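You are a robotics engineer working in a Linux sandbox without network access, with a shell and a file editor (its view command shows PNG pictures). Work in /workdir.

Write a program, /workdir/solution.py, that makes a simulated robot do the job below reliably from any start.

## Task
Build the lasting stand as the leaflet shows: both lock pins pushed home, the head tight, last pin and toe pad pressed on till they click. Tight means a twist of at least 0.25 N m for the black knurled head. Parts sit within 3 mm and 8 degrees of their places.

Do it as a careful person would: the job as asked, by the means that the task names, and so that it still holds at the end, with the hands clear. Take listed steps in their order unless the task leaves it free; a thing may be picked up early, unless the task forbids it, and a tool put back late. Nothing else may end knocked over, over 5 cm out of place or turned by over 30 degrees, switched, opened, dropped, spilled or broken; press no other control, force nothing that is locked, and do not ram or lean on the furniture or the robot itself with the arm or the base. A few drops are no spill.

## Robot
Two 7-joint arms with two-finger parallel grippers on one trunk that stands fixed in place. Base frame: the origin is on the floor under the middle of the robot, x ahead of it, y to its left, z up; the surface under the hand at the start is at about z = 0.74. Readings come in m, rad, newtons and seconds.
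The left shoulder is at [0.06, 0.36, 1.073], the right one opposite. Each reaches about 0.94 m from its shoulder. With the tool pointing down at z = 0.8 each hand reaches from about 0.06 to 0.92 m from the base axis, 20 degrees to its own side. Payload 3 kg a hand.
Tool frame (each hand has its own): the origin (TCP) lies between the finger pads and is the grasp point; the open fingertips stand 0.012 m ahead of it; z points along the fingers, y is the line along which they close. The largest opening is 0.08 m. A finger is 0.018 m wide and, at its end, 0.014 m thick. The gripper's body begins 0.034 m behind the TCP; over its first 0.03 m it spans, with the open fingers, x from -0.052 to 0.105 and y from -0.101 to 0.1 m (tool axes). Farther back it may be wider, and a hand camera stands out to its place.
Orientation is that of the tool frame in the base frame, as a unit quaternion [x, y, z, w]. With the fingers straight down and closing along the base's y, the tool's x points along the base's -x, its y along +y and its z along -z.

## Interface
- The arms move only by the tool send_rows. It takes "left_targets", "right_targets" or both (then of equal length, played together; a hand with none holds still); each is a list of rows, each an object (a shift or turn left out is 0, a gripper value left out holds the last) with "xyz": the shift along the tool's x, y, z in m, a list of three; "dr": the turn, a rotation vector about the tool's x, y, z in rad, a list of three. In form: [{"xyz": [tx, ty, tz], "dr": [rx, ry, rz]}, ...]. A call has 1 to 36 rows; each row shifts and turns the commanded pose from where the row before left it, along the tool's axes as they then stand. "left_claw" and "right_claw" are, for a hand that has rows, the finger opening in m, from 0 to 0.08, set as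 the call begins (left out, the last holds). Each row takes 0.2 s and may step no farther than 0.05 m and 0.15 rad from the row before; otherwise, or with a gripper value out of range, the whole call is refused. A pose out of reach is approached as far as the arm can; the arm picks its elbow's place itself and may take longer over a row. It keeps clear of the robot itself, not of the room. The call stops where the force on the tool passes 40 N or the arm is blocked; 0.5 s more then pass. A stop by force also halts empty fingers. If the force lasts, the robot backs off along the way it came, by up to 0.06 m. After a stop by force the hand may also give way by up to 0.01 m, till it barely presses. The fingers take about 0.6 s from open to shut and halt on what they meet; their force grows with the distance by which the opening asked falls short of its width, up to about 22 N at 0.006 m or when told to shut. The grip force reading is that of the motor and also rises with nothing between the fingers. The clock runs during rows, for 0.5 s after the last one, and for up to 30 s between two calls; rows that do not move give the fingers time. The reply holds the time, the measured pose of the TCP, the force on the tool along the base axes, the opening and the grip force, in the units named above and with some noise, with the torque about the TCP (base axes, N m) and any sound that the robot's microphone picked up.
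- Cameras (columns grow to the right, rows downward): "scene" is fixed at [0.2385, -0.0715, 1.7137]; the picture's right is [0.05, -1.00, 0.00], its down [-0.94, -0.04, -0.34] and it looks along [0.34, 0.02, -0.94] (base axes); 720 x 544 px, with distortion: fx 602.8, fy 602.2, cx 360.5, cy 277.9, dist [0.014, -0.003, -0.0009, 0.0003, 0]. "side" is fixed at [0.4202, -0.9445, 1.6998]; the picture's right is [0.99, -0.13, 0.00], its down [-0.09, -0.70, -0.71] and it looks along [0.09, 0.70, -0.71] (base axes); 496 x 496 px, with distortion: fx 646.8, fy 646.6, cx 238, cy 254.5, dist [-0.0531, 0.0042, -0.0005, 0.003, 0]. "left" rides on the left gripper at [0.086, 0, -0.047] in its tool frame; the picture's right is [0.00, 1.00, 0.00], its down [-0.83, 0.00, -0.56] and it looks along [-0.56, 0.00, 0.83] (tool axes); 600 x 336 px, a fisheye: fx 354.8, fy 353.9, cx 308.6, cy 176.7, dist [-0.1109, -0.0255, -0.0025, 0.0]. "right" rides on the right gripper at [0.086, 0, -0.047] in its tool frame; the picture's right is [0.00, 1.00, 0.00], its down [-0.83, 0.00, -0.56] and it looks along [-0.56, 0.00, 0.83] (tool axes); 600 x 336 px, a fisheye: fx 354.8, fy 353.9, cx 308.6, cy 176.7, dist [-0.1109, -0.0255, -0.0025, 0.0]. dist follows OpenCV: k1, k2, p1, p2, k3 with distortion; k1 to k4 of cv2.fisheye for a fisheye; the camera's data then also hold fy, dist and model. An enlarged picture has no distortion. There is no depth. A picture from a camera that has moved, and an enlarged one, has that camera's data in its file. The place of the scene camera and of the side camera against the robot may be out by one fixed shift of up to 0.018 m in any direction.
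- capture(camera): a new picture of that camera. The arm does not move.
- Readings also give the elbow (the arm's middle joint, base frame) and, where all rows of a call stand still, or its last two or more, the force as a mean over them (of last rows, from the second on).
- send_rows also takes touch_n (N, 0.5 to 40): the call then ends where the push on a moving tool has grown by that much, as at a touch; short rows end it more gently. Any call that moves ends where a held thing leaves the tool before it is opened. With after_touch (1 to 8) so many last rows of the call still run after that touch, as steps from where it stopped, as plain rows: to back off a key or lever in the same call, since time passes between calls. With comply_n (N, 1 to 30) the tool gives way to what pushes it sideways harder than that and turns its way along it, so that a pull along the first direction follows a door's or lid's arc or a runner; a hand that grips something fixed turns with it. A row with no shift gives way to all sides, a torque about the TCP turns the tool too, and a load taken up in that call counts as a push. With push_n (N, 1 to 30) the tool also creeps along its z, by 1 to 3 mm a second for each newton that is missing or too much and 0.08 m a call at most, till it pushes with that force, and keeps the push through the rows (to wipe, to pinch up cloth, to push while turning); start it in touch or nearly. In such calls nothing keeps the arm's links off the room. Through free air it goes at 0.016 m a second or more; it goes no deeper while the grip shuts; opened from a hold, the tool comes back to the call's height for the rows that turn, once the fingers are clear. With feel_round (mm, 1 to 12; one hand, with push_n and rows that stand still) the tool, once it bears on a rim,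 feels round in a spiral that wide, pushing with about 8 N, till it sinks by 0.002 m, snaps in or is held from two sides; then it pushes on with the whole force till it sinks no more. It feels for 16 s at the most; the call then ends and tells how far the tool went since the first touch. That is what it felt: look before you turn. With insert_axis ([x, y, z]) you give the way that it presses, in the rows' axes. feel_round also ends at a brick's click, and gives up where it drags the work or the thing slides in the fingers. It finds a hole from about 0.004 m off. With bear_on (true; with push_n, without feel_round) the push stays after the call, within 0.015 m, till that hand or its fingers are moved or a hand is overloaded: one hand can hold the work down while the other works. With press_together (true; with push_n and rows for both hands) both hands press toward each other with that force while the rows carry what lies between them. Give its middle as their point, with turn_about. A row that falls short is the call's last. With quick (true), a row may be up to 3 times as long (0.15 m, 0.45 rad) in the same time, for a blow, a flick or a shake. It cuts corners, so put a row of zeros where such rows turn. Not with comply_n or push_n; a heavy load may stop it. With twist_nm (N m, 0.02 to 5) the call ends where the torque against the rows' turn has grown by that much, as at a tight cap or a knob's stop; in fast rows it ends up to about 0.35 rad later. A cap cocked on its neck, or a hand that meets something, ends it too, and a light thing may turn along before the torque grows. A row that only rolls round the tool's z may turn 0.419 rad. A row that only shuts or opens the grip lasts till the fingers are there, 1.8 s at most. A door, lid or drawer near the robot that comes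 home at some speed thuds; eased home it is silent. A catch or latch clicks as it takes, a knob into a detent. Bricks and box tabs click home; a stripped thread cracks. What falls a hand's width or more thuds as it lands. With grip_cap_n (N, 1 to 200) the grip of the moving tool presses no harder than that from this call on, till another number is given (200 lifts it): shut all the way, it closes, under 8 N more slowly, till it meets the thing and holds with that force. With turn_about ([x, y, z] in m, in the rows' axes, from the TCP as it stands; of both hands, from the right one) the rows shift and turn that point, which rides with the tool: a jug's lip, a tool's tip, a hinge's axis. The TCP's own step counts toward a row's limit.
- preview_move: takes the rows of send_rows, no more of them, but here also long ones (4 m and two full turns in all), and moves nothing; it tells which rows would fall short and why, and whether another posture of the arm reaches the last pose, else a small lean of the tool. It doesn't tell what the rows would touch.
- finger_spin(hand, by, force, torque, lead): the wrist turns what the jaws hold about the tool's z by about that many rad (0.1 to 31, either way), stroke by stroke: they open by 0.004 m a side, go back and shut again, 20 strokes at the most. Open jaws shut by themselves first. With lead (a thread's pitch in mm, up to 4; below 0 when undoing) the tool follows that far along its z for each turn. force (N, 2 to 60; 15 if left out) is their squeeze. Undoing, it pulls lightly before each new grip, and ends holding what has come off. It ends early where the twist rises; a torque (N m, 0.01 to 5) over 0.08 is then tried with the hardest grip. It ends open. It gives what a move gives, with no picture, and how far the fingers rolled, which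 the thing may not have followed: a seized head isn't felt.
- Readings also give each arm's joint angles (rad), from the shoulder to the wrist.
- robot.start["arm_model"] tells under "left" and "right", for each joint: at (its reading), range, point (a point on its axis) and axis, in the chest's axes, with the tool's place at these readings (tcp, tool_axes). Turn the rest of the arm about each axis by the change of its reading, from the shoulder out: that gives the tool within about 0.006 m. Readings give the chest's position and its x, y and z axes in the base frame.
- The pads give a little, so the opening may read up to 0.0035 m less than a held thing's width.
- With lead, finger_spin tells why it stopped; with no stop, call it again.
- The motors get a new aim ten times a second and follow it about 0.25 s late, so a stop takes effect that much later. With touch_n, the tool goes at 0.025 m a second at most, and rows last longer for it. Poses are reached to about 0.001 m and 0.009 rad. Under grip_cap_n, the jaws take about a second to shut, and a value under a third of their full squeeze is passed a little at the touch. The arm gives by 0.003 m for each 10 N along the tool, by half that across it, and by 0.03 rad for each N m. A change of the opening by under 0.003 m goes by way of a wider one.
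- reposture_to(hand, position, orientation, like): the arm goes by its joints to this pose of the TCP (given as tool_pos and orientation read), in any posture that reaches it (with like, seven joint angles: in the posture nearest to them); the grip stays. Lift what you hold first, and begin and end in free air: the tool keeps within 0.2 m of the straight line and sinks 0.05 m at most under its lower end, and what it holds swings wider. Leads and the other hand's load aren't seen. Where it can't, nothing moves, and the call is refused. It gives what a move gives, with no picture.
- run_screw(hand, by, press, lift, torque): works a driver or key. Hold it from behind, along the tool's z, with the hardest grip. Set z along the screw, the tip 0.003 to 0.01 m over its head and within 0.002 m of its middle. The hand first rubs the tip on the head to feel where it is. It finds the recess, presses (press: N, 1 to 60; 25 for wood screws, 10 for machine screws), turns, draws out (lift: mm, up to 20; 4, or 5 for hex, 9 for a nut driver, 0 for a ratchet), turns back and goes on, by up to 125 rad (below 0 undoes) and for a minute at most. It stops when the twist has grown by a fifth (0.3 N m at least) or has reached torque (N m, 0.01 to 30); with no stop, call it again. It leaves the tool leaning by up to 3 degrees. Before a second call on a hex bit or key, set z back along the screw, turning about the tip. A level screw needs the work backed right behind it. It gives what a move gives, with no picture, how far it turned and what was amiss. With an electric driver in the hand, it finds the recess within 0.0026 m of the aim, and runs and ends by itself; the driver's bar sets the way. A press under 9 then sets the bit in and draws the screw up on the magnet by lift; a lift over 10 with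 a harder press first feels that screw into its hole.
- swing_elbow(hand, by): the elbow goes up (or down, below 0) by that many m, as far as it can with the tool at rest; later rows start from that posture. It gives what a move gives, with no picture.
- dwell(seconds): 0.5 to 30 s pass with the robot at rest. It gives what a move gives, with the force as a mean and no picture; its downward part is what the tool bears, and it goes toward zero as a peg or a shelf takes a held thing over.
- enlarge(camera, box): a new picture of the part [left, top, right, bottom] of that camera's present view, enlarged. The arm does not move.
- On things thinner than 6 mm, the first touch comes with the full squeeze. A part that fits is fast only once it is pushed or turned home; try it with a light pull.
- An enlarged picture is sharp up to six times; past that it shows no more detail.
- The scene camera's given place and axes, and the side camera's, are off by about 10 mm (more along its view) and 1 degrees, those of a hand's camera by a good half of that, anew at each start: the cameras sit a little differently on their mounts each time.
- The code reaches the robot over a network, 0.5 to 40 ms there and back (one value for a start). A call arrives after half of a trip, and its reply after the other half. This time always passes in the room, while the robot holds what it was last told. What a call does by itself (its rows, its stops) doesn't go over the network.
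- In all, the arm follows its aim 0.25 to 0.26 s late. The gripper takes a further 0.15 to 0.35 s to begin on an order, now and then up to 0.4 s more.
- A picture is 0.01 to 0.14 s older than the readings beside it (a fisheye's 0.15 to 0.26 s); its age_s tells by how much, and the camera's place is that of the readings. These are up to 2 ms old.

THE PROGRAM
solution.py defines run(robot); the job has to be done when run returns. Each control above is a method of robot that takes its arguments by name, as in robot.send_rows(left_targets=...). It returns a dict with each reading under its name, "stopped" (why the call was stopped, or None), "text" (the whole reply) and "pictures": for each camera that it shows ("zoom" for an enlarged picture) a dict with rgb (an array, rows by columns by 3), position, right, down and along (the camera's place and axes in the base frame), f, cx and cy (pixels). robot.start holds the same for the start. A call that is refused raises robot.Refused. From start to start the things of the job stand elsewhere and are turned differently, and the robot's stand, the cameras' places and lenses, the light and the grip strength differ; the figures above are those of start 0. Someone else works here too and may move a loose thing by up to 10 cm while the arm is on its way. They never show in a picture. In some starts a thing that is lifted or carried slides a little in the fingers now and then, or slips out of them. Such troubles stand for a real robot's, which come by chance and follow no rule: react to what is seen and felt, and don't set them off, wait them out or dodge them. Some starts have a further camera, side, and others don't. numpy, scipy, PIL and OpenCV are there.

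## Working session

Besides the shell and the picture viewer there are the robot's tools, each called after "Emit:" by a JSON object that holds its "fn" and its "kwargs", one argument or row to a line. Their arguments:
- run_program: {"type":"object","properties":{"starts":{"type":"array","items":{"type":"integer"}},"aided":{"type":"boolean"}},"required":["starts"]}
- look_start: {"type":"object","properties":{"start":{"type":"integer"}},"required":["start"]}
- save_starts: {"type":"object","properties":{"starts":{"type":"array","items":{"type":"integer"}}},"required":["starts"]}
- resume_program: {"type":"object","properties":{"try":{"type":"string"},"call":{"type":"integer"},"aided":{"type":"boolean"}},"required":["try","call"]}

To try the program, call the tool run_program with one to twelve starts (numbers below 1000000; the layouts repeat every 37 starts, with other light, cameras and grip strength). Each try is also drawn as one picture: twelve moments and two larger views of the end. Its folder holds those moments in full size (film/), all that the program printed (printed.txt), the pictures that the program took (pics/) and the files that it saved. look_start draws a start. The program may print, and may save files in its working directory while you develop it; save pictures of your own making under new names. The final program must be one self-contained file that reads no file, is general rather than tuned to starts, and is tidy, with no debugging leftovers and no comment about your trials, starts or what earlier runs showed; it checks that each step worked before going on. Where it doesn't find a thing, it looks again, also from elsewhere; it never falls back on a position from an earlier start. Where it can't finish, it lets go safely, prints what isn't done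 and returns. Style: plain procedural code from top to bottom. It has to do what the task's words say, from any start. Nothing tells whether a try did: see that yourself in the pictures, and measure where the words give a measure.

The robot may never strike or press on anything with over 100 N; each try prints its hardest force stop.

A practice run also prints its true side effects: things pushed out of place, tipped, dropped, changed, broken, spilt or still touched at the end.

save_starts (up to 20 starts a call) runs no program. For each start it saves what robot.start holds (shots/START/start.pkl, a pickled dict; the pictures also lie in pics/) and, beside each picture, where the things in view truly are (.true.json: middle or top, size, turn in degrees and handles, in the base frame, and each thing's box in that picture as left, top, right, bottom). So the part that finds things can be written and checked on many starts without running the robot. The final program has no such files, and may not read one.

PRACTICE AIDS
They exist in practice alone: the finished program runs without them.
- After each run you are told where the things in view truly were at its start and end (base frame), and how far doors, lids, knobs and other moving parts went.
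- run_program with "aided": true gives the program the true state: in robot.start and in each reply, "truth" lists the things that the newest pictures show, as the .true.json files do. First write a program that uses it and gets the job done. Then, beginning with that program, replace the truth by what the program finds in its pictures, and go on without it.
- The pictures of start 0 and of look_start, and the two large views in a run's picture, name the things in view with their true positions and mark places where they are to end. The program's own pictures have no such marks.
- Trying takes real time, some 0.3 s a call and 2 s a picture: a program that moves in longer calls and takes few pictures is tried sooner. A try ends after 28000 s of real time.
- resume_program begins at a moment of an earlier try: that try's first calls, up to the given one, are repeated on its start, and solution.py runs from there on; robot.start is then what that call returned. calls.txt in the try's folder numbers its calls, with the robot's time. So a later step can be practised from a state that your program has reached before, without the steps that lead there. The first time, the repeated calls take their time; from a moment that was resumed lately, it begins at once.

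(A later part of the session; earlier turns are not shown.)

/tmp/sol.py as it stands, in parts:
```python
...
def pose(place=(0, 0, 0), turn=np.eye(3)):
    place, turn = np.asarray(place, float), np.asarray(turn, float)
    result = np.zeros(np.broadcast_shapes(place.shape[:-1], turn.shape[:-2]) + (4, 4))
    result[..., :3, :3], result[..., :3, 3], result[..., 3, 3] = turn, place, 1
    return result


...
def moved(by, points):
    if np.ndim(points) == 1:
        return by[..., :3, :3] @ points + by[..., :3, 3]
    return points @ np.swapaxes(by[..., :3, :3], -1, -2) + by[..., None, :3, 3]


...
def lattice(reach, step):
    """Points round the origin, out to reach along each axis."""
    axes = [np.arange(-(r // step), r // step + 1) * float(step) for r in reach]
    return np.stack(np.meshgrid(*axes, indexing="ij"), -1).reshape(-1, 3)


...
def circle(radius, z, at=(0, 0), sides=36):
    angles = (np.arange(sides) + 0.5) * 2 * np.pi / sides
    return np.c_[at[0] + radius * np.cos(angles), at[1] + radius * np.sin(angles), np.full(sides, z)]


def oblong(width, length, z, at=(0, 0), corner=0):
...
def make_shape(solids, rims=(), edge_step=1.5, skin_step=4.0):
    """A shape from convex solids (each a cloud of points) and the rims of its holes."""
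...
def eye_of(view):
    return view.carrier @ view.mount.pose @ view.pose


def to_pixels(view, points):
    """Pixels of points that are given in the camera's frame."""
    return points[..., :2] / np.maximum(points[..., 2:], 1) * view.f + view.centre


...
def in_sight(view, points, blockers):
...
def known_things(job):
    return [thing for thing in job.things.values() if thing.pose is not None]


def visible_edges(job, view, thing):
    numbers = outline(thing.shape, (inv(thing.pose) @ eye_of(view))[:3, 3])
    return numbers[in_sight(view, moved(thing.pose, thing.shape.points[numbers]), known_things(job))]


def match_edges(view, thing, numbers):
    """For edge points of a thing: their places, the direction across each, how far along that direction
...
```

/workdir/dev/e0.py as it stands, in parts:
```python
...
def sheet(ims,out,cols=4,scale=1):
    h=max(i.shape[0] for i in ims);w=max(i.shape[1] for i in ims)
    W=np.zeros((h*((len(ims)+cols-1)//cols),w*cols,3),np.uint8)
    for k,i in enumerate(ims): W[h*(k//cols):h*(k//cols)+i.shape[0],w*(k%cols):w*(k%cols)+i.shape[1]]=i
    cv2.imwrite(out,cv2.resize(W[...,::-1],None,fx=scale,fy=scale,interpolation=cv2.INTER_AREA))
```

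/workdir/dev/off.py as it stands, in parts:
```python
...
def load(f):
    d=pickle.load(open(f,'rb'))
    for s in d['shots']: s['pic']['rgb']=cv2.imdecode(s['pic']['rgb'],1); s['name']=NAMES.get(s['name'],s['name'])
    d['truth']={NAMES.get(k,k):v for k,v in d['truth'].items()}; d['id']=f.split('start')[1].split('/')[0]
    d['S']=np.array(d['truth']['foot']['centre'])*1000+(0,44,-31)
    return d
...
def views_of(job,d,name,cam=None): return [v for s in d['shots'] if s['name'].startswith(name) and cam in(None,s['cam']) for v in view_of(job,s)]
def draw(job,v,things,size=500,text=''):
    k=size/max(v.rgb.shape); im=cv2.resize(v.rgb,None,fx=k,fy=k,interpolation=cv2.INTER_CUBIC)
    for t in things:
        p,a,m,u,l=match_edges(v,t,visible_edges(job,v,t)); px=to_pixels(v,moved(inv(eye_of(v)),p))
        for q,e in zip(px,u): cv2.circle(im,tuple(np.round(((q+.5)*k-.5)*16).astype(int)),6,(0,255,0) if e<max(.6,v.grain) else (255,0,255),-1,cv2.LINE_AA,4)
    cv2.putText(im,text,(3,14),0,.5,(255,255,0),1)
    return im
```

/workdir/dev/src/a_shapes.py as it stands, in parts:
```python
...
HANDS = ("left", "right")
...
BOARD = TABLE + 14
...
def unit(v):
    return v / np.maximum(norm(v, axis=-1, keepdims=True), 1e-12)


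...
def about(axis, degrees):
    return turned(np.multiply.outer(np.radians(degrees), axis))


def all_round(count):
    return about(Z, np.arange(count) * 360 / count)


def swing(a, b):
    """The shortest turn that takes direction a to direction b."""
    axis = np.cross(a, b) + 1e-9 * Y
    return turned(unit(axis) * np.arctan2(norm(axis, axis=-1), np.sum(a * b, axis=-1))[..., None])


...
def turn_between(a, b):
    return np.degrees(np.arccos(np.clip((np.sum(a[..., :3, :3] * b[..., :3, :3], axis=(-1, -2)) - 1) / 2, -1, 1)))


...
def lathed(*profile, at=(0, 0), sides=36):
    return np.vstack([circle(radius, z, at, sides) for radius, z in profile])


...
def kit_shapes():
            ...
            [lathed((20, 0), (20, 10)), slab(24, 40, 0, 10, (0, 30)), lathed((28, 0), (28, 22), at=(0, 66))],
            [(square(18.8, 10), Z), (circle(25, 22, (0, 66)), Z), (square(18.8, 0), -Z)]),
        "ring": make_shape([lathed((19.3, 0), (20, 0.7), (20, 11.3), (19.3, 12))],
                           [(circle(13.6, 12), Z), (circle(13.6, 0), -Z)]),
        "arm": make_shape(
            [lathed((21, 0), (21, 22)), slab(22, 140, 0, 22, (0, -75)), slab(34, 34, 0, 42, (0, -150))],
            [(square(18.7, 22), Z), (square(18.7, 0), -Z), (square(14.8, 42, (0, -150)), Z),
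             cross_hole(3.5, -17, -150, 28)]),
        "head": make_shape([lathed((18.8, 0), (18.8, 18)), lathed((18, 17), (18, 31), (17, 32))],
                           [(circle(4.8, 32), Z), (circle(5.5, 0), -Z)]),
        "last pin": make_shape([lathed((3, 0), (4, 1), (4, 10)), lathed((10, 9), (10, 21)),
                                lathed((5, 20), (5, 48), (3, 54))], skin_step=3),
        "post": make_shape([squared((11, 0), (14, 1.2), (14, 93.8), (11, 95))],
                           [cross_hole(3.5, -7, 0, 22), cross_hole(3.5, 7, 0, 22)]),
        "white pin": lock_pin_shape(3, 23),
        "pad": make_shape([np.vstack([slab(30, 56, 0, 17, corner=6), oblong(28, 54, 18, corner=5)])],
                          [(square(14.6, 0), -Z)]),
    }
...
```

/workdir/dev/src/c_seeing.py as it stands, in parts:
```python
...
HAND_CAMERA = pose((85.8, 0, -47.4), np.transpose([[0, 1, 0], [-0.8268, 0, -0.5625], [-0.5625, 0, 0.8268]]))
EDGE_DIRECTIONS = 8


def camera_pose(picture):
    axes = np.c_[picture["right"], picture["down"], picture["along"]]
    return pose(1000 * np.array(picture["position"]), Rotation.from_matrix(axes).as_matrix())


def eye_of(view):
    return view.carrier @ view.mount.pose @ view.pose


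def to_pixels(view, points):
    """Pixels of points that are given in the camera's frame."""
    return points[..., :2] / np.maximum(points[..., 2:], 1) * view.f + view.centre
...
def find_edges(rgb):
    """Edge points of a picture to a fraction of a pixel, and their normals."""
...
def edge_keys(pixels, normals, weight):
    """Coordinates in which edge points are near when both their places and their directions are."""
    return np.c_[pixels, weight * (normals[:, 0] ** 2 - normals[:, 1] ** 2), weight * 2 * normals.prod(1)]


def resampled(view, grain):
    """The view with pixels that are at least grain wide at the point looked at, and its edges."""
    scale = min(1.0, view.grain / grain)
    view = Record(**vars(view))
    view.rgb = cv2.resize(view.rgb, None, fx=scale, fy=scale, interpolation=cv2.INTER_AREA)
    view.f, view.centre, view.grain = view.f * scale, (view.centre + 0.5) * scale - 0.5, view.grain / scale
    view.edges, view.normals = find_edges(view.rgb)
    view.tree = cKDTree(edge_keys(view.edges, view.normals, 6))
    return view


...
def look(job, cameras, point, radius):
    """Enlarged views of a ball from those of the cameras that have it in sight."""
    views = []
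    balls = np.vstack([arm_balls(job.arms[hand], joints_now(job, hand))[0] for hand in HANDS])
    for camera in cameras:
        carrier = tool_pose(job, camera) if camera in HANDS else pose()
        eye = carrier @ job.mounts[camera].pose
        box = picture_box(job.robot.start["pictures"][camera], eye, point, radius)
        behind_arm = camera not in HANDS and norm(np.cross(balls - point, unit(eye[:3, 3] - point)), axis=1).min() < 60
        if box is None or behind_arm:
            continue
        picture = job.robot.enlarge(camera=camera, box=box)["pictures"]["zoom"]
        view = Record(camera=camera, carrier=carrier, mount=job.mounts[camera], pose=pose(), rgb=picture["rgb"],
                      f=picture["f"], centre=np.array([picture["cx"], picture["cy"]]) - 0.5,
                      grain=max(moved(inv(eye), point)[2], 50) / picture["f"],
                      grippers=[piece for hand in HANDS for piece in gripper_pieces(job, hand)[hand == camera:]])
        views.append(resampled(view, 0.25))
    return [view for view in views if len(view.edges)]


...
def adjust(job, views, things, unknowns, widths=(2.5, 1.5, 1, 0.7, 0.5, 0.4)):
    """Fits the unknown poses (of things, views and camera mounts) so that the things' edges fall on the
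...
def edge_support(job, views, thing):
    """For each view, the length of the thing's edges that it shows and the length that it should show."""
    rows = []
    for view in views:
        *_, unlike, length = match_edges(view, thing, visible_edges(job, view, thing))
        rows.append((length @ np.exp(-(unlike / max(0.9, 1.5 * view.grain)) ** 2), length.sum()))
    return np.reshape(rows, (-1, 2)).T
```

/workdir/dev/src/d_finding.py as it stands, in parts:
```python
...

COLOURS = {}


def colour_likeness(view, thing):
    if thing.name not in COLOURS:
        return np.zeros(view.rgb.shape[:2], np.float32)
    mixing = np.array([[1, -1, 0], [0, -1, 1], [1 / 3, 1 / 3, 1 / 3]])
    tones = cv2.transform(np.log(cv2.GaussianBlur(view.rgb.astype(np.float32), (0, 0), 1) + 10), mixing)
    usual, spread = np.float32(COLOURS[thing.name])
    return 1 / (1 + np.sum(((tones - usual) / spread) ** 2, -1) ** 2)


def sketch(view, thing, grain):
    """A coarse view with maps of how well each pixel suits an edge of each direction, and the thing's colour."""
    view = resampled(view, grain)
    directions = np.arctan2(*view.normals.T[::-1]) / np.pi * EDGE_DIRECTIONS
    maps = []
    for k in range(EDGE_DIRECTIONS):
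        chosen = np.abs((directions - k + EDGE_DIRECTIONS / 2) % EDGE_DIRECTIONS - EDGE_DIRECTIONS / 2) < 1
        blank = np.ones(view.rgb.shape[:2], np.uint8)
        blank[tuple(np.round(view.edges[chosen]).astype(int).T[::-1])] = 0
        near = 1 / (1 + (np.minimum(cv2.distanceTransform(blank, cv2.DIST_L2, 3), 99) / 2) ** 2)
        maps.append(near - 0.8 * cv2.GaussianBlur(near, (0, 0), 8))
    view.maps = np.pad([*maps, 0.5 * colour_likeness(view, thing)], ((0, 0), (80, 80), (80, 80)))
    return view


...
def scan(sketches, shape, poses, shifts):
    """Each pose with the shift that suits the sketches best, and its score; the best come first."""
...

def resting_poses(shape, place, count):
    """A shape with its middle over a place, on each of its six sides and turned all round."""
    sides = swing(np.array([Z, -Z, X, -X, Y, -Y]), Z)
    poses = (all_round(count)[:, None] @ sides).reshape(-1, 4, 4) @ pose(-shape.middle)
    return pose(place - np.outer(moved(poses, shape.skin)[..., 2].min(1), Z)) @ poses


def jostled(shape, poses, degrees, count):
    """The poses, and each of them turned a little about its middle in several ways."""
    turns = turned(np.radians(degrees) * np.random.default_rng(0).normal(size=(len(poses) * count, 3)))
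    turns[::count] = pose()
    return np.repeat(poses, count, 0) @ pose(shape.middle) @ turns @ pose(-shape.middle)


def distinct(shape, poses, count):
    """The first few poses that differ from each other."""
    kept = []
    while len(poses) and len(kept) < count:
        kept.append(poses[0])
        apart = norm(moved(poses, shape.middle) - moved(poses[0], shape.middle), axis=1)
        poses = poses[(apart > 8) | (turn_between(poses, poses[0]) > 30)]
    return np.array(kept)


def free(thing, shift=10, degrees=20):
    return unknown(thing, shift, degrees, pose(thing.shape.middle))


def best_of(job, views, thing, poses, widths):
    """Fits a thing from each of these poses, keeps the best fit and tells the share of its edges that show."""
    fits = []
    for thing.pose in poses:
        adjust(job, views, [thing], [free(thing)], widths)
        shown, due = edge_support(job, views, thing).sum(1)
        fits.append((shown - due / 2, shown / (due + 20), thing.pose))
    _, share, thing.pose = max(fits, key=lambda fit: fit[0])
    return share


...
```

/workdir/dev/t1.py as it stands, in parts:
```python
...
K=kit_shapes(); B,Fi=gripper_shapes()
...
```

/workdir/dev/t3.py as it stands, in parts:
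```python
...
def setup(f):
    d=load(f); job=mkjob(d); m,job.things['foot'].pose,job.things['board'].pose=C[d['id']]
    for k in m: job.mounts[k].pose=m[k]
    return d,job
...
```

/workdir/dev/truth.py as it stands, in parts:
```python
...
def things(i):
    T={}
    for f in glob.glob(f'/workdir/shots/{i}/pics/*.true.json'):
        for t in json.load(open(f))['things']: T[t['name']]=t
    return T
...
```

View /tmp/m.png

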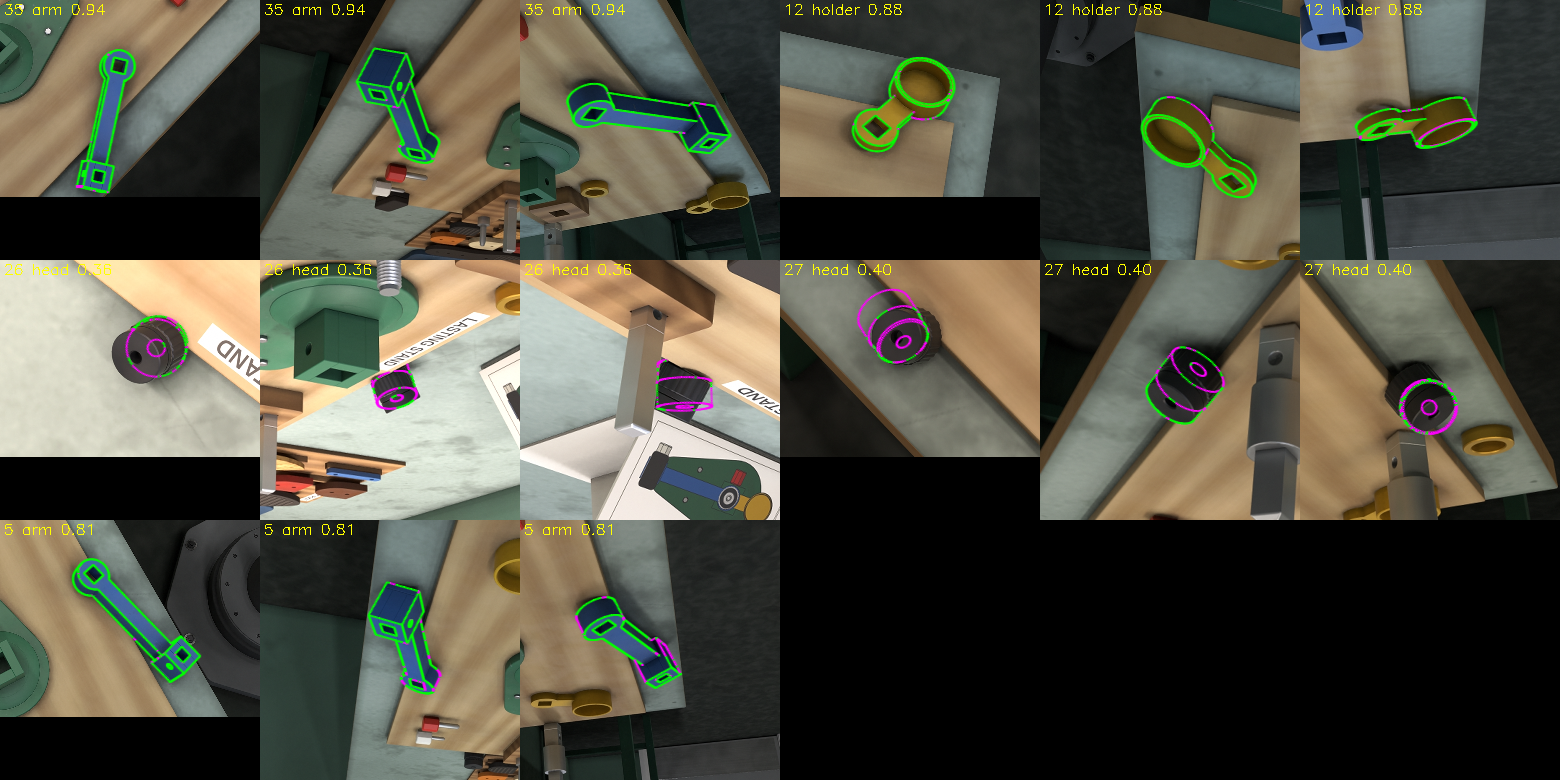

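```bash
cd /workdir/dev; export OMP_NUM_THREADS=1 OPENBLAS_NUM_THREADS=1; cat > t6.py <<'E'
from t3 import *
PARTS=list(NAMES.values())[:10]
R=pickle.load(open('poses.pkl','rb')); S={}
mix=np.array([[1, -1, 0], [0, -1, 1], [1 / 3, 1 / 3, 1 / 3]])
def samp(job,v,P,n):
    P=P[in_sight(v,P,known_things(job))]; px=np.round(to_pixels(v,moved(inv(eye_of(v)),P))).astype(int)
    if len(P): S.setdefault(n,[]).append(np.log(cv2.GaussianBlur(v.rgb,(0,0),1.5)[px[:,1],px[:,0]]+10.)@mix.T)
ims=[]
for f in SETS:
    d,job=setup(f)
    for n in PARTS: job.things[n].pose=R[d['id'],n]
    c=job.things['column'].pose; print(d['id'],'col yaw err %.0f'%((np.degrees(np.arctan2(c[1,0],c[0,0]))-d['truth']['column']['yaw'])%180-90),'head z',job.things['head'].pose[:3,2],'pad z',job.things['pad'].pose[:3,2],'post',job.things['post'].pose[:3,0],job.things['post'].pose[2,2].round(1))
    for n in PARTS+['foot']:
        t=job.things[n]
        for v in views_of(job,d,n):
            samp(job,v,moved(t.pose,t.shape.skin-0*t.shape.normals),n)
            if n=='head' and abs(t.pose[2,2])<.5: ims.append(cv2.resize((255*(v.rgb/255)**.6).astype('u1'),(400,400*v.rgb.shape[0]//v.rgb.shape[1])))
    for v in views_of(job,d,'tile'):
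        samp(job,v,d['S']+(-20,-45,.5)+lattice((120,340,0),15),'wood'); samp(job,v,d['S']+(-195,-45,-13)+lattice((15,340,0),10),'table')
for n,L in S.items():
    A=np.vstack(L); M=np.array([np.median(a,0) for a in L]); print(n,np.median(A,0),np.percentile(A,[15,85],axis=0).T.ravel(),'| per view',M.min(0),M.max(0))
sheet(ims[:12],'/tmp/m.png',3)
E
time python3 t6.py
```

```text
34 col yaw err 0 head z [1.   0.04 0.01] pad z [0.04 0.02 1.  ] post [-1.   -0.02 -0.  ] 1.0
35 col yaw err 0 head z [ 1.   -0.06  0.01] pad z [ 0. -0.  1.] post [-1. -0.  0.] 1.0
10 col yaw err 1 head z [ 0.11 -0.99 -0.06] pad z [-0. -0.  1.] post [-1.   -0.01 -0.  ] 1.0
12 col yaw err 0 head z [-0.01 -0.01  1.  ] pad z [-0.01 -0.    1.  ] post [ 1.    0.01 -0.  ] 1.0
18 col yaw err -0 head z [ 0.15 -0.99  0.01] pad z [0.25 0.01 0.97] post [-1.   -0.02 -0.  ] 1.0
22 col yaw err 0 head z [ 0.04 -1.    0.01] pad z [ 0. -0.  1.] post [-1.   -0.01 -0.  ] 1.0
26 col yaw err -0 head z [-0.08 -0.27 -0.96] pad z [ 0. -0.  1.] post [ 1.    0.02 -0.  ] 1.0
27 col yaw err -0 head z [-0.23 -0.88  0.42] pad z [ 0.01 -0.    1.  ] post [1. 0. 0.] 1.0
31 col yaw err -0 head z [-0.01  0.01  1.  ] pad z [-0.03  0.47 -0.88] post [-1. -0. -0.] 1.0
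5 col yaw err -0 head z [-0.01 -0.    1.  ] pad z [ 0.36 -0.    0.93] post [ 1. -0. -0.] 1.0
6 col yaw err -1 head z [-0.01 -0.01  1.  ] pad z [0.4  0.   0.92] post [-1.    0.01 -0.01] 1.0
9 col yaw err -1 head z [ 0.   -0.4   0.92] pad z [0.17 0.19 0.97] post [ 1.    0.01 -0.  ] 1.0
column [ 0.03 -0.08  4.59] [-0.06  0.13 -0.2   0.01  4.34  4.9 ] | per view [-0.07 -0.22  4.24] [0.17 0.01 5.  ]
red pin [ 0.68 -0.22  4.5 ] [ 0.12  1.09 -0.31 -0.06  3.99  4.9 ] | per view [ 0.34 -0.35  4.15] [ 0.9  -0.07  4.96]
holder [ 0.23 -0.9   4.38] [ 0.17  0.3  -1.25 -0.53  3.95  4.76] | per view [ 0.16 -1.2   4.  ] [ 0.3  -0.68  4.88]
ring [ 0.24 -0.69  4.36] [ 0.15  0.34 -1.04 -0.31  4.03  4.76] | per view [ 0.15 -0.93  3.98] [ 0.35 -0.39  4.87]
arm [-0.29  0.37  4.45] [-0.41 -0.09  0.18  0.46  4.01  4.73] | per view [-0.44  0.22  4.05] [-0.07  0.46  4.74]
head [ 0.   -0.04  4.04] [-0.07  0.09 -0.12  0.02  3.61  4.48] | per view [-0.08 -0.15  3.77] [0.15 0.03 4.41]
last pin [ 0.1  -0.13  4.66] [ 0.01  0.21 -0.25 -0.04  4.4   4.98] | per view [-0.02 -0.22  4.39] [ 0.21 -0.03  5.08]
post [ 0.11 -0.15  4.68] [ 0.    0.21 -0.25 -0.05  4.46  4.95] | per view [-0.01 -0.3   4.42] [ 0.28 -0.03  5.05]
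white pin [ 0.06 -0.1   5.06] [ 0.01  0.14 -0.21 -0.03  4.61  5.43] | per view [-0.01 -0.2   4.8 ] [ 0.13 -0.03  5.42]
pad [ 0.08 -0.08  4.11] [ 0.    0.15 -0.17 -0.03  3.62  4.45] | per view [-0.03 -0.18  3.83] [0.16 0.   4.58]
foot [-0.35 -0.23  4.47] [-0.45 -0.21 -0.29 -0.18  4.12  4.71] | per view [-0.48 -0.32  4.3 ] [-0.23 -0.16  4.82]
wood [ 0.16 -0.27  4.93] [ 0.12  0.21 -0.31 -0.22  4.76  5.13] | per view [ 0.08 -0.35  4.67] [ 0.23 -0.2   5.37]
table [-0.08 -0.04  4.89] [-0.12 -0.03 -0.09 -0.01  4.68  5.07] | per view [-0.15 -0.13  4.67] [0.   0.02 5.36]
real	0m17.718s
user	0m19.232s
sys	0m1.132s
```

View /tmp/m.png

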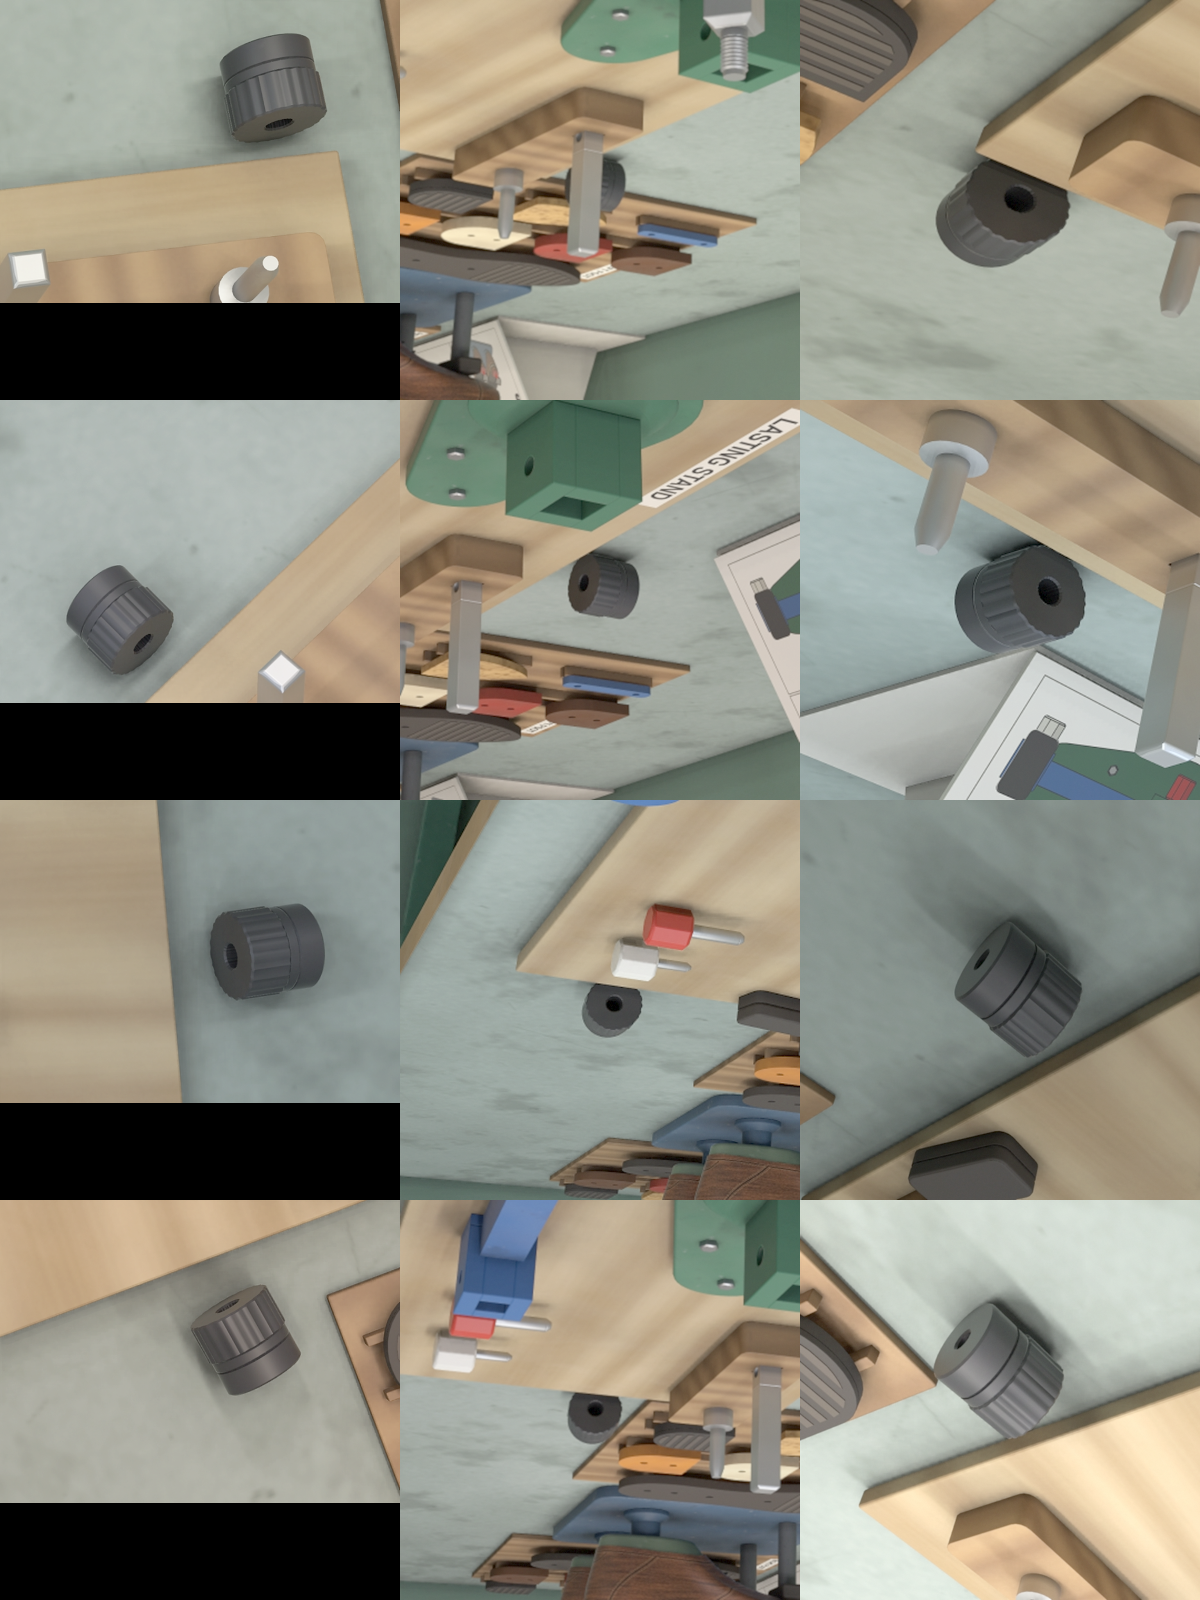

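```bash
cd /workdir/dev; export OMP_NUM_THREADS=1 OPENBLAS_NUM_THREADS=1; cat > t7.py <<'E'
from t3 import *
R=pickle.load(open('poses.pkl','rb'))
H=np.zeros((2,2,60))
for f in SETS:
    d,job=setup(f)
    if d['id'] in('26','27','31'): continue
    for k,n in enumerate(('head','pad')):
        t=job.things[n]; t.pose=R[d['id'],n]; V=views_of(job,d,n); base=K[n].solids
        zs=np.arange(60)*(.5 if n=='head' else .3)
        rims=[(circle(18.9 if z<18.1 else 18.1,z) if n=='head' else oblong(30.2,56.2,z,corner=6),s*Z) for z in zs for s in(1,-1)]
        t.shape=make_shape(base,rims)
        for v in V:
            i=visible_edges(job,v,t); i=i[t.shape.rim[i]]; p,a,m,u,l=match_edges(v,t,i); b=np.round(t.shape.points[i,2]/zs[1]).astype(int)
            H[k,0]+=np.bincount(b,l*(u<.4),60); H[k,1]+=np.bincount(b,l,60)
print(np.c_[np.arange(60)*.5,H[0,0]/H[0,1]][30:].T); print(np.c_[np.arange(60)*.3,H[1,0]/H[1,1]][15:45].T)
E
time python3 t7.py
```

```text
[[15.   15.5  16.   16.5  17.   17.5  18.   18.5  19.   19.5  20.   20.5  21.   21.5  22.   22.5  23.   23.5  24.   24.5  25.   25.5  26.   26.5  27.   27.5  28.
  28.5  29.   29.5 ]
 [ 0.21  0.35  0.55  0.48  0.51  0.48  0.36  0.23  0.23  0.27  0.37  0.63  0.7   0.64  0.64  0.37  0.24  0.17  0.14  0.13  0.13  0.13  0.13  0.13  0.13  0.14  0.16
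   0.2   0.24  0.26]]
[[ 4.5   4.8   5.1   5.4   5.7   6.    6.3   6.6   6.9   7.2   7.5   7.8   8.1   8.4   8.7   9.    9.3   9.6   9.9  10.2  10.5  10.8  11.1  11.4  11.7  12.   12.3
  12.6  12.9  13.2 ]
 [ 0.23  0.21  0.17  0.16  0.15  0.14  0.14  0.14  0.17  0.31  0.39  0.46  0.53  0.65  0.69  0.64  0.6   0.56  0.66  0.68  0.64  0.5   0.41  0.34  0.32  0.29  0.24
   0.22  0.2   0.19]]
real	0m10.276s
user	0m10.284s
sys	0m0.216s
```

```bash
cd /workdir/dev; export OMP_NUM_THREADS=1 OPENBLAS_NUM_THREADS=1; python3 - <<'E'
s=open('src/a_shapes.py').read()
s=s.replace("""make_shape([lathed((18.8, 0), (18.8, 18)), lathed((18, 17), (18, 31), (17, 32))],
                           [(circle(4.8, 32), Z), (circle(5.5, 0), -Z)]),""","""make_shape(
            [lathed((18.8, 0), (18.8, 17)), lathed((18, 16), (18, 31), (17, 32))],
            [(circle(4.8, 32), Z), (circle(5.5, 0), -Z), (circle(18, 21), Z), (circle(18, 22), -Z)]),""")
open('src/a_shapes.py','w').write(s)
s=open('src/c_seeing.py').read()
s=s.replace("""grain=max(moved(inv(eye), point)[2], 50) / picture["f"],""","""point=point, grain=max(moved(inv(eye), point)[2], 50) / picture["f"],""")
s=s.replace("EDGE_DIRECTIONS = 8\n",'CAMERAS = ("scene", *HANDS)\n')
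open('src/c_seeing.py','w').write(s)
s=open('src/d_finding.py').read()
s=s.replace("COLOURS = {}\n",'''EDGE_DIRECTIONS = 8
SIDES = np.array([Z, -Z, X, -X, Y, -Y])
SLANTS = unit(np.array([way for way in lattice((1, 1, 1), 1) if way @ way > 1]))

# The usual value and the spread of log(red / green), log(blue / green) and log(brightness).
STEEL = (0.06, -0.11, 4.7), (0.14, 0.15, 0.7)
BLACK = (0.03, -0.06, 3.9), (0.17, 0.17, 0.55)
YELLOW = (0.23, -0.95, 4.4), (0.2, 0.45, 0.8)
WHITE = (0.05, -0.08, 5.2), (0.1, 0.13, 0.5)
COLOURS = {"foot": ((-0.38, -0.23, 4.5), (0.17, 0.15, 0.6)), "red pin": ((0.95, -0.22, 4.4), (0.45, 0.25, 0.8)),
           "arm": ((-0.3, 0.4, 4.45), (0.25, 0.2, 0.8)), "tray": ((0.35, -0.4, 4.6), (0.25, 0.25, 0.7)),
           "column": STEEL, "last pin": STEEL, "post": STEEL, "head": BLACK, "pad": BLACK, "holder": YELLOW,
           "ring": YELLOW, "white pin": WHITE, "leaflet": WHITE}
''')
s=s.replace('''    if thing.name not in COLOURS:
        return np.zeros(view.rgb.shape[:2], np.float32)
''','')
a=s.index('def resting_poses'); b=s.index('def jostled')
s=s[:a]+'''def resting_poses(shape, sides):
    """A shape lying at the origin with each of these sides up, turned all round."""
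    turns = (all_round(int(8 + shape.radius / 3))[:, None] @ swing(sides, Z)).reshape(-1, 4, 4)
    poses = turns @ pose(-shape.middle)
    return pose(-np.outer(moved(poses, shape.skin)[..., 2].min(1), Z)) @ poses


'''+s[b:]
a=s.index('def best_of')
s=s[:a]+'''def middle_of(thing):
    return moved(thing.pose, thing.shape.middle)


def best_fit(job, views, thing, poses, widths=(3, 2, 1.5, 1, 0.7, 0.5)):
    """Fits a thing from each of these poses, keeps the best fit and tells the share of its edges that show."""
    fits = []
    for thing.pose in poses:
        adjust(job, views, [thing], [free(thing)], widths)
        shown, due = edge_support(job, views, thing).sum(1)
        fits.append((shown - due / 2, shown / (due + 20), thing.pose))
    _, share, thing.pose = max(fits, key=lambda fit: fit[0])
    return share


def tell_ends_apart(job, views, thing):
    """Picks among the poses of a part that differ only in where its holes and grooves are."""
    turns = np.array([pose(), about(Z, 90), about(X, 180), about(Z, 90) @ about(X, 180)])
    poses = thing.pose @ pose(thing.shape.middle) @ turns @ pose(-thing.shape.middle)
    return best_fit(job, views, thing, poses, (1, 0.7, 0.5))


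def inspect(job, views, thing, poses, reach):
    """Finds a part within reach of one of these poses, and tells the share of its edges that show."""
    shape = thing.shape
    sketches = [sketch(view, thing, 1.5) for view in views]
    poses, _ = scan(sketches, shape, poses, lattice(reach, 4))
    for degrees, count in ((12, 8), (6, 6)):
        poses = jostled(shape, distinct(shape, poses, count), degrees * min(1, 50 / shape.radius), 12)
        poses, _ = scan(sketches, shape, poses, lattice((6, 6, 6), 2))
    return best_fit(job, views, thing, distinct(shape, poses, 5))


def inspect_place(job, views, thing, place):
    """Finds how a part lies on the table near a place."""
    fits = []
    for sides in (SIDES, SLANTS):
        inspect(job, views, thing, pose((*place[:2], BOARD)) @ resting_poses(thing.shape, sides), (24, 24, 16))
        fits.append((tell_ends_apart(job, views, thing), thing.pose))
        if not 0.25 < fits[0][0] < 0.66:
            break
    return max(fits, key=lambda fit: fit[0])


def likely_poses(job, views, thing, poses, cells):
    """The three likeliest poses of a thing in wide views; the poses tried are given about each cell's middle."""
    nearest = np.argmin([norm(cells - view.point, axis=1) for view in views], 0) if views else []
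    ranked = []
    for number, view in enumerate(views):
        view = sketch(view, thing, 1.5)
        seen = cells[(nearest == number) & in_sight(view, cells + 30 * Z, [])]
        columns, rows = to_pixels(view, moved(inv(eye_of(view)), seen + 30 * Z)).astype(int).T + 80
        interest = cv2.blur(view.maps[:-1].max(0) ** 2 * view.maps[-1], (45, 45))
        ranked += [(value, view, cell) for value, cell in zip(interest[rows, columns], seen)]
    ranked.sort(key=lambda entry: -entry[0])
    found = [entry for value, view, cell in ranked[:40] if value >= ranked[0][0] / 6
             for entry in zip(*scan([view], thing.shape, pose(cell) @ poses, lattice((24, 24, 0), 4)))]
    found.sort(key=lambda entry: -entry[1])
    return distinct(thing.shape, np.array([at for at, _ in found]), 3, 40, 360)


def overview(job, camera):
    if camera not in job.overviews:
        places = moved(job.things["board"].pose, np.array([(0, y, 0) for y in (-370, -75, 220)]))
        job.overviews[camera] = [view for place in places for view in look(job, [camera], place, 260)]
    return job.overviews[camera]


def sightings(job, thing):
    """Fits of a loose part: first where it was last seen, then all over the table with each camera."""
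    if thing.pose is not None:
        place = middle_of(thing)
        views = look(job, CAMERAS, place, thing.shape.radius + 35)
        yield best_fit(job, views, thing, [thing.pose]), thing.pose
        if place[2] < BOARD + 80:
            yield inspect_place(job, views, thing, place)
    cells = moved(job.things["board"].pose, lattice((270, 540, 0), 48) + (20, -150, 0))
    for camera in CAMERAS:
        for guess in likely_poses(job, overview(job, camera), thing, resting_poses(thing.shape, SIDES), cells):
            place = moved(guess, thing.shape.middle)
            yield inspect_place(job, look(job, CAMERAS, place, thing.shape.radius + 35), thing, place)


def locate(job, thing):
    """Finds a loose part with the hands where they are. Its pose is None if it was not found."""
    others = [other for other in known_things(job) if other is not thing]
    best = 0.47, None
    for share, at in sightings(job, thing):
        if share > best[0] and all(norm(moved(at, thing.shape.middle) - middle_of(other)) > 12 for other in others):
            best = share, at
        if best[0] > 0.6:
            break
    thing.pose = best[1]
    return thing.pose is not None
'''
s=s.replace('''def distinct(shape, poses, count):''','''def distinct(shape, poses, count, distance=8, degrees=30):''').replace("(apart > 8) | (turn_between(poses, poses[0]) > 30)","(apart > distance) | (turn_between(poses, poses[0]) > degrees)")
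open('src/d_finding.py','w').write(s)
E
cat > t5.py <<'E'
from t3 import *
PARTS=list(NAMES.values())[:10]
rng=np.random.default_rng(1); R={}; ims=[]
for f in SETS[int(sys.argv[1])::2]:
    d,job=setup(f); out=[]; tiles={c:views_of(job,d,'tile',c) for c in CAMERAS}
    cells = moved(job.things["board"].pose, lattice((270, 540, 0), 48) + (20, -150, 0)); t0=time.time()
    for n in PARTS:
        t=job.things[n]; V=views_of(job,d,n); T=d['truth'][n]; c=np.array(T['centre'])*1000; rk=''
        for cam in CAMERAS[::-1]:
            G=likely_poses(job,tiles[cam],t,resting_poses(t.shape,SIDES),cells); e=norm((moved(G,t.shape.middle)-c)[:,:2],axis=1); rk=(str(e.argmin()) if e.min()<30 else '-')+rk
        sh,t.pose=inspect_place(job,V,t,moved(G[e.argmin()],t.shape.middle) if e.min()<30 else c)
        P=moved(t.pose,t.shape.skin); e=(P.max(0)+P.min(0))/2-c; R[d['id'],n]=t.pose
        out.append('%s %s %.2f%s'%(n[:4],rk,sh,' FLIP' if t.pose[2,2]<-.3 else ''))
    print(d['id'],' | '.join(out),'%.0f'%(time.time()-t0),flush=True)
pickle.dump(R,open('poses%s.pkl'%sys.argv[1],'wb'))
E
python3 t5.py 0 & python3 t5.py 1; wait
```

```text
35 colu 000 0.78 | red  000 0.86 | hold 000 0.82 | ring 000 0.83 FLIP | arm 200 0.94 | head 0-0 0.73 | last --0 0.85 | post --- 0.81 | whit 0-0 0.77 | pad 000 0.87 77
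34 colu 000 0.72 | red  000 0.77 | hold 000 0.70 | ring 000 0.75 FLIP | arm 000 0.77 | head 0-- 0.67 | last --1 0.78 | post --- 0.78 | whit 0-- 0.68 | pad -11 0.74 78
12 colu 000 0.75 | red  000 0.76 | hold 000 0.89 | ring 000 0.87 | arm 000 0.87 | head 0-0 0.83 | last 0-0 0.87 | post 2-- 0.82 | whit 000 0.73 | pad 0-0 0.83 69
10 colu 000 0.74 | red  000 0.84 | hold 001 0.77 | ring 000 0.84 | arm 100 0.81 | head 0-0 0.81 | last 0-- 0.90 | post 2-- 0.86 | whit 0-0 0.77 | pad 000 0.88 68
18 colu 001 0.72 | red  000 0.73 | hold 022 0.77 | ring 000 0.77 | arm 102 0.80 | head 0-1 0.77 | last --- 0.78 | post --- 0.80 | whit -00 0.71 | pad 0-- 0.75 63
22 colu 0-- 0.76 | red  000 0.86 | hold 000 0.85 | ring 010 0.85 | arm 000 0.91 | head 0-0 0.80 | last --- 0.85 | post --- 0.85 | whit 0-- 0.73 | pad 0-- 0.81 65
26 colu 000 0.79 | red  000 0.81 | hold 000 0.75 | ring -10 0.79 | arm 0-0 0.85 | head 2-- 0.71 | last --- 0.71 | post --- 0.74 | whit --- 0.65 | pad -10 0.82 71
27 colu 001 0.78 | red  000 0.82 | hold 002 0.82 | ring 00- 0.79 | arm 000 0.76 | head 000 0.81 | last --- 0.89 | post --- 0.77 | whit --- 0.77 | pad 011 0.85 72
5 colu 000 0.68 | red  000 0.81 | hold 000 0.79 | ring 0-0 0.75 FLIP | arm 000 0.81 | head 0-0 0.77 | last --- 0.65 | post --- 0.74 | whit 0-0 0.72 | pad 0-- 0.72 67
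31 colu 000 0.68 | red  000 0.80 | hold 000 0.75 | ring 000 0.74 FLIP | arm 10- 0.78 | head 000 0.75 | last --- 0.76 | post --1 0.80 | whit 0-0 0.72 | pad 0-- 0.76 72
9 colu 0-- 0.79 | red  000 0.83 | hold 000 0.80 | ring 0-0 0.81 FLIP | arm 000 0.92 | head 00- 0.80 | last --- 0.77 | post --- 0.78 | whit --- 0.75 | pad --- 0.76 66
6 colu 000 0.79 | red  000 0.81 | hold 000 0.89 | ring 00- 0.86 | arm 021 0.81 | head 0-0 0.83 | last 0-0 0.78 | post 12- 0.74 | whit 000 0.68 | pad 01- 0.76 65
```

```bash
cd /workdir/dev; export OMP_NUM_THREADS=1 OPENBLAS_NUM_THREADS=1; python3 - <<'E'
s=open('src/d_finding.py').read()
a=s.index('def likely_poses'); b=s.index('def overview')
s=s[:a]+'''def unexplained(job, view, thing):
    """The view without the edges that belong to the other things."""
    covered = np.zeros(view.rgb.shape[:2], np.uint8)
    for other in known_things(job) + view.grippers:
        relative = inv(eye_of(view)) @ other.pose
        if other is job.things["board"]:
            numbers = visible_edges(job, view, other)
            ends = other.shape.points[numbers, None] + other.shape.along[numbers, None] * [[-3], [3]]
            cv2.polylines(covered, np.int32(to_pixels(view, moved(relative, ends)).round()), False, 1, 3)
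        elif other is not thing:
            for solid in other.shape.solids:
                cv2.fillConvexPoly(covered, cv2.convexHull(np.int32(to_pixels(view, moved(relative, solid)))), 1)
    kept = cv2.dilate(covered, np.ones((3, 3)))[tuple(np.int32(view.edges.round()).T[::-1])] == 0
    return with_edges(view, view.edges[kept], view.normals[kept])


def likely_poses(job, views, thing, poses, cells):
    """The likeliest poses of a thing in wide views; the poses tried are given about each cell's middle."""
    ranked, found, fits = [], [], []
    for number, view in enumerate(views):
        nearest = np.argmin([norm(cells - other.point, axis=1) for other in views], 0) == number
        seen = cells[nearest & in_sight(view, cells + 20 * Z, [])]
        coarse, fine = sketch(unexplained(job, resampled(view, 1.5), thing), thing), unexplained(job, view, thing)
        columns, rows = to_pixels(coarse, moved(inv(eye_of(view)), seen + 20 * Z)).astype(int).T + 80
        interest = cv2.blur(np.maximum(coarse.maps[:-1].max(0), 0) ** 2 * coarse.maps[-1], (45, 45))
        ranked += [(value, coarse, fine, cell) for value, cell in zip(interest[rows, columns], seen)]
    ranked.sort(key=lambda entry: -entry[0])
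    for value, coarse, fine, cell in ranked[:40]:
        if value > ranked[0][0] / 12 and len(fine.edges):
            tried, scores = scan([coarse], thing.shape, pose(cell) @ poses, lattice((24, 24, 0), 3))
            found += [(score, fine, at) for score, at in zip(scores[:1], tried)]
    found.sort(key=lambda entry: -entry[0])
    for score, view, at in found[:12]:
        fits.append((score + best_fit(job, [view], thing, [at], (3, 1.5, 1), 2), thing.pose))
    fits.sort(key=lambda entry: -entry[0])
    return distinct(thing.shape, np.array([at for _, at in fits]), 4, 30, 360)


'''+s[b:]
s=s.replace('''def sketch(view, thing, grain):
    """A coarse view with maps''','''def sketch(view, thing):
    """Gives a coarse view maps''').replace('''    view = resampled(view, grain)
    directions''','''    directions''').replace("[sketch(view, thing, 1.5) for","[sketch(resampled(view, 1.5), thing) for")
s=s.replace("widths=(3, 2, 1.5, 1, 0.7, 0.5)):","widths=(3, 2, 1.5, 1, 0.7, 0.5), shift=10):").replace("[free(thing)], widths)","[free(thing, shift)], widths)")
open('src/d_finding.py','w').write(s)
s=open('src/c_seeing.py').read()
s=s.replace('''def resampled(view''','''def with_edges(view, edges, normals):
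    return Record(**{**vars(view), "edges": edges, "normals": normals, "tree": cKDTree(edge_keys(edges, normals, 6))})


def resampled(view''').replace('''    view.edges, view.normals = find_edges(view.rgb)
    view.tree = cKDTree(edge_keys(view.edges, view.normals, 6))
    return view
''','''    return with_edges(view, *find_edges(view.rgb))
''')
open('src/c_seeing.py','w').write(s)
s=open('t5.py').read()
s=s.replace("        sh,t.pose=","""        if rk[0]!='0':
            t.pose=G[0]; v=min(tiles['scene'],key=lambda v:norm(v.point-G[0][:3,3])); ims.append(draw(job,v,[t],500,d['id']+n))
        sh,t.pose=""")+"sheet(ims[:12],'/tmp/m%s.png'%sys.argv[1],3)\n"
open('t5.py','w').write(s)
E
python3 t5.py 0 & python3 t5.py 1; wait
```

```text
34 colu 0-0 0.72 | red  000 0.77 | hold 001 0.70 | ring 000 0.75 FLIP | arm 100 0.77 | head 0-0 0.67 | last 0-- 0.78 | post --- 0.78 | whit 000 0.69 | pad 0-1 0.74 71
35 colu 0-- 0.78 | red  000 0.86 | hold 000 0.82 | ring 000 0.83 | arm 202 0.94 | head 0-0 0.73 | last --- 0.85 | post --- 0.81 | whit 000 0.77 | pad 0-0 0.87 73
10 colu 000 0.74 | red  000 0.84 | hold 003 0.77 | ring 000 0.84 FLIP | arm 202 0.81 | head 0-0 0.81 | last 0-- 0.90 | post 3-- 0.86 | whit 000 0.77 | pad 000 0.88 82
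12 colu 000 0.75 | red  000 0.76 | hold 0-- 0.89 | ring 000 0.87 | arm 000 0.87 | head 0-0 0.83 | last 0-- 0.87 | post 20- 0.82 | whit 000 0.73 | pad 0-0 0.83 82
18 colu 000 0.72 | red  000 0.73 | hold 1-- 0.77 | ring 000 0.77 | arm 000 0.80 | head 0-1 0.77 | last --- 0.78 | post --- 0.80 | whit -00 0.71 | pad 0-- 0.74 87
22 colu 0-- 0.76 | red  000 0.86 | hold 000 0.85 | ring 000 0.85 FLIP | arm 20- 0.91 | head 0-1 0.80 | last --- 0.85 | post --- 0.85 | whit 0-0 0.73 | pad 0-0 0.81 87
26 colu -00 0.79 | red  000 0.81 | hold 001 0.75 | ring 0-0 0.79 | arm 0-- 0.85 | head 0-- 0.70 | last --- 0.71 | post --- 0.74 | whit --0 0.65 | pad 000 0.82 81
27 colu 000 0.78 | red  000 0.82 | hold 002 0.82 | ring 00- 0.79 FLIP | arm 100 0.76 | head 002 0.56 | last --- 0.89 | post --- 0.77 | whit --- 0.77 | pad 002 0.85 81
31 colu 00- 0.68 | red  000 0.80 | hold 000 0.75 | ring 000 0.74 | arm 20- 0.78 | head 000 0.74 | last 0-- 0.76 | post --1 0.80 | whit 000 0.71 | pad 0-- 0.76 79
5 colu 000 0.68 | red  000 0.81 | hold 000 0.79 | ring 0-0 0.75 FLIP | arm 0-- 0.81 | head 0-0 0.77 | last --- 0.65 | post --- 0.74 | whit 000 0.72 | pad 0-- 0.72 77
6 colu 000 0.79 | red  000 0.81 | hold 000 0.89 | ring 00- 0.86 | arm 0-0 0.81 | head 0-0 0.83 | last 0-0 0.78 | post -1- 0.74 | whit 000 0.68 | pad 0-- 0.76 76
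9 colu 0-- 0.79 | red  000 0.83 | hold 001 0.79 | ring 0-0 0.81 | arm 000 0.92 | head 0-1 0.79 | last --- 0.77 | post --- 0.78 | whit --0 0.75 | pad --- 0.76 77
```

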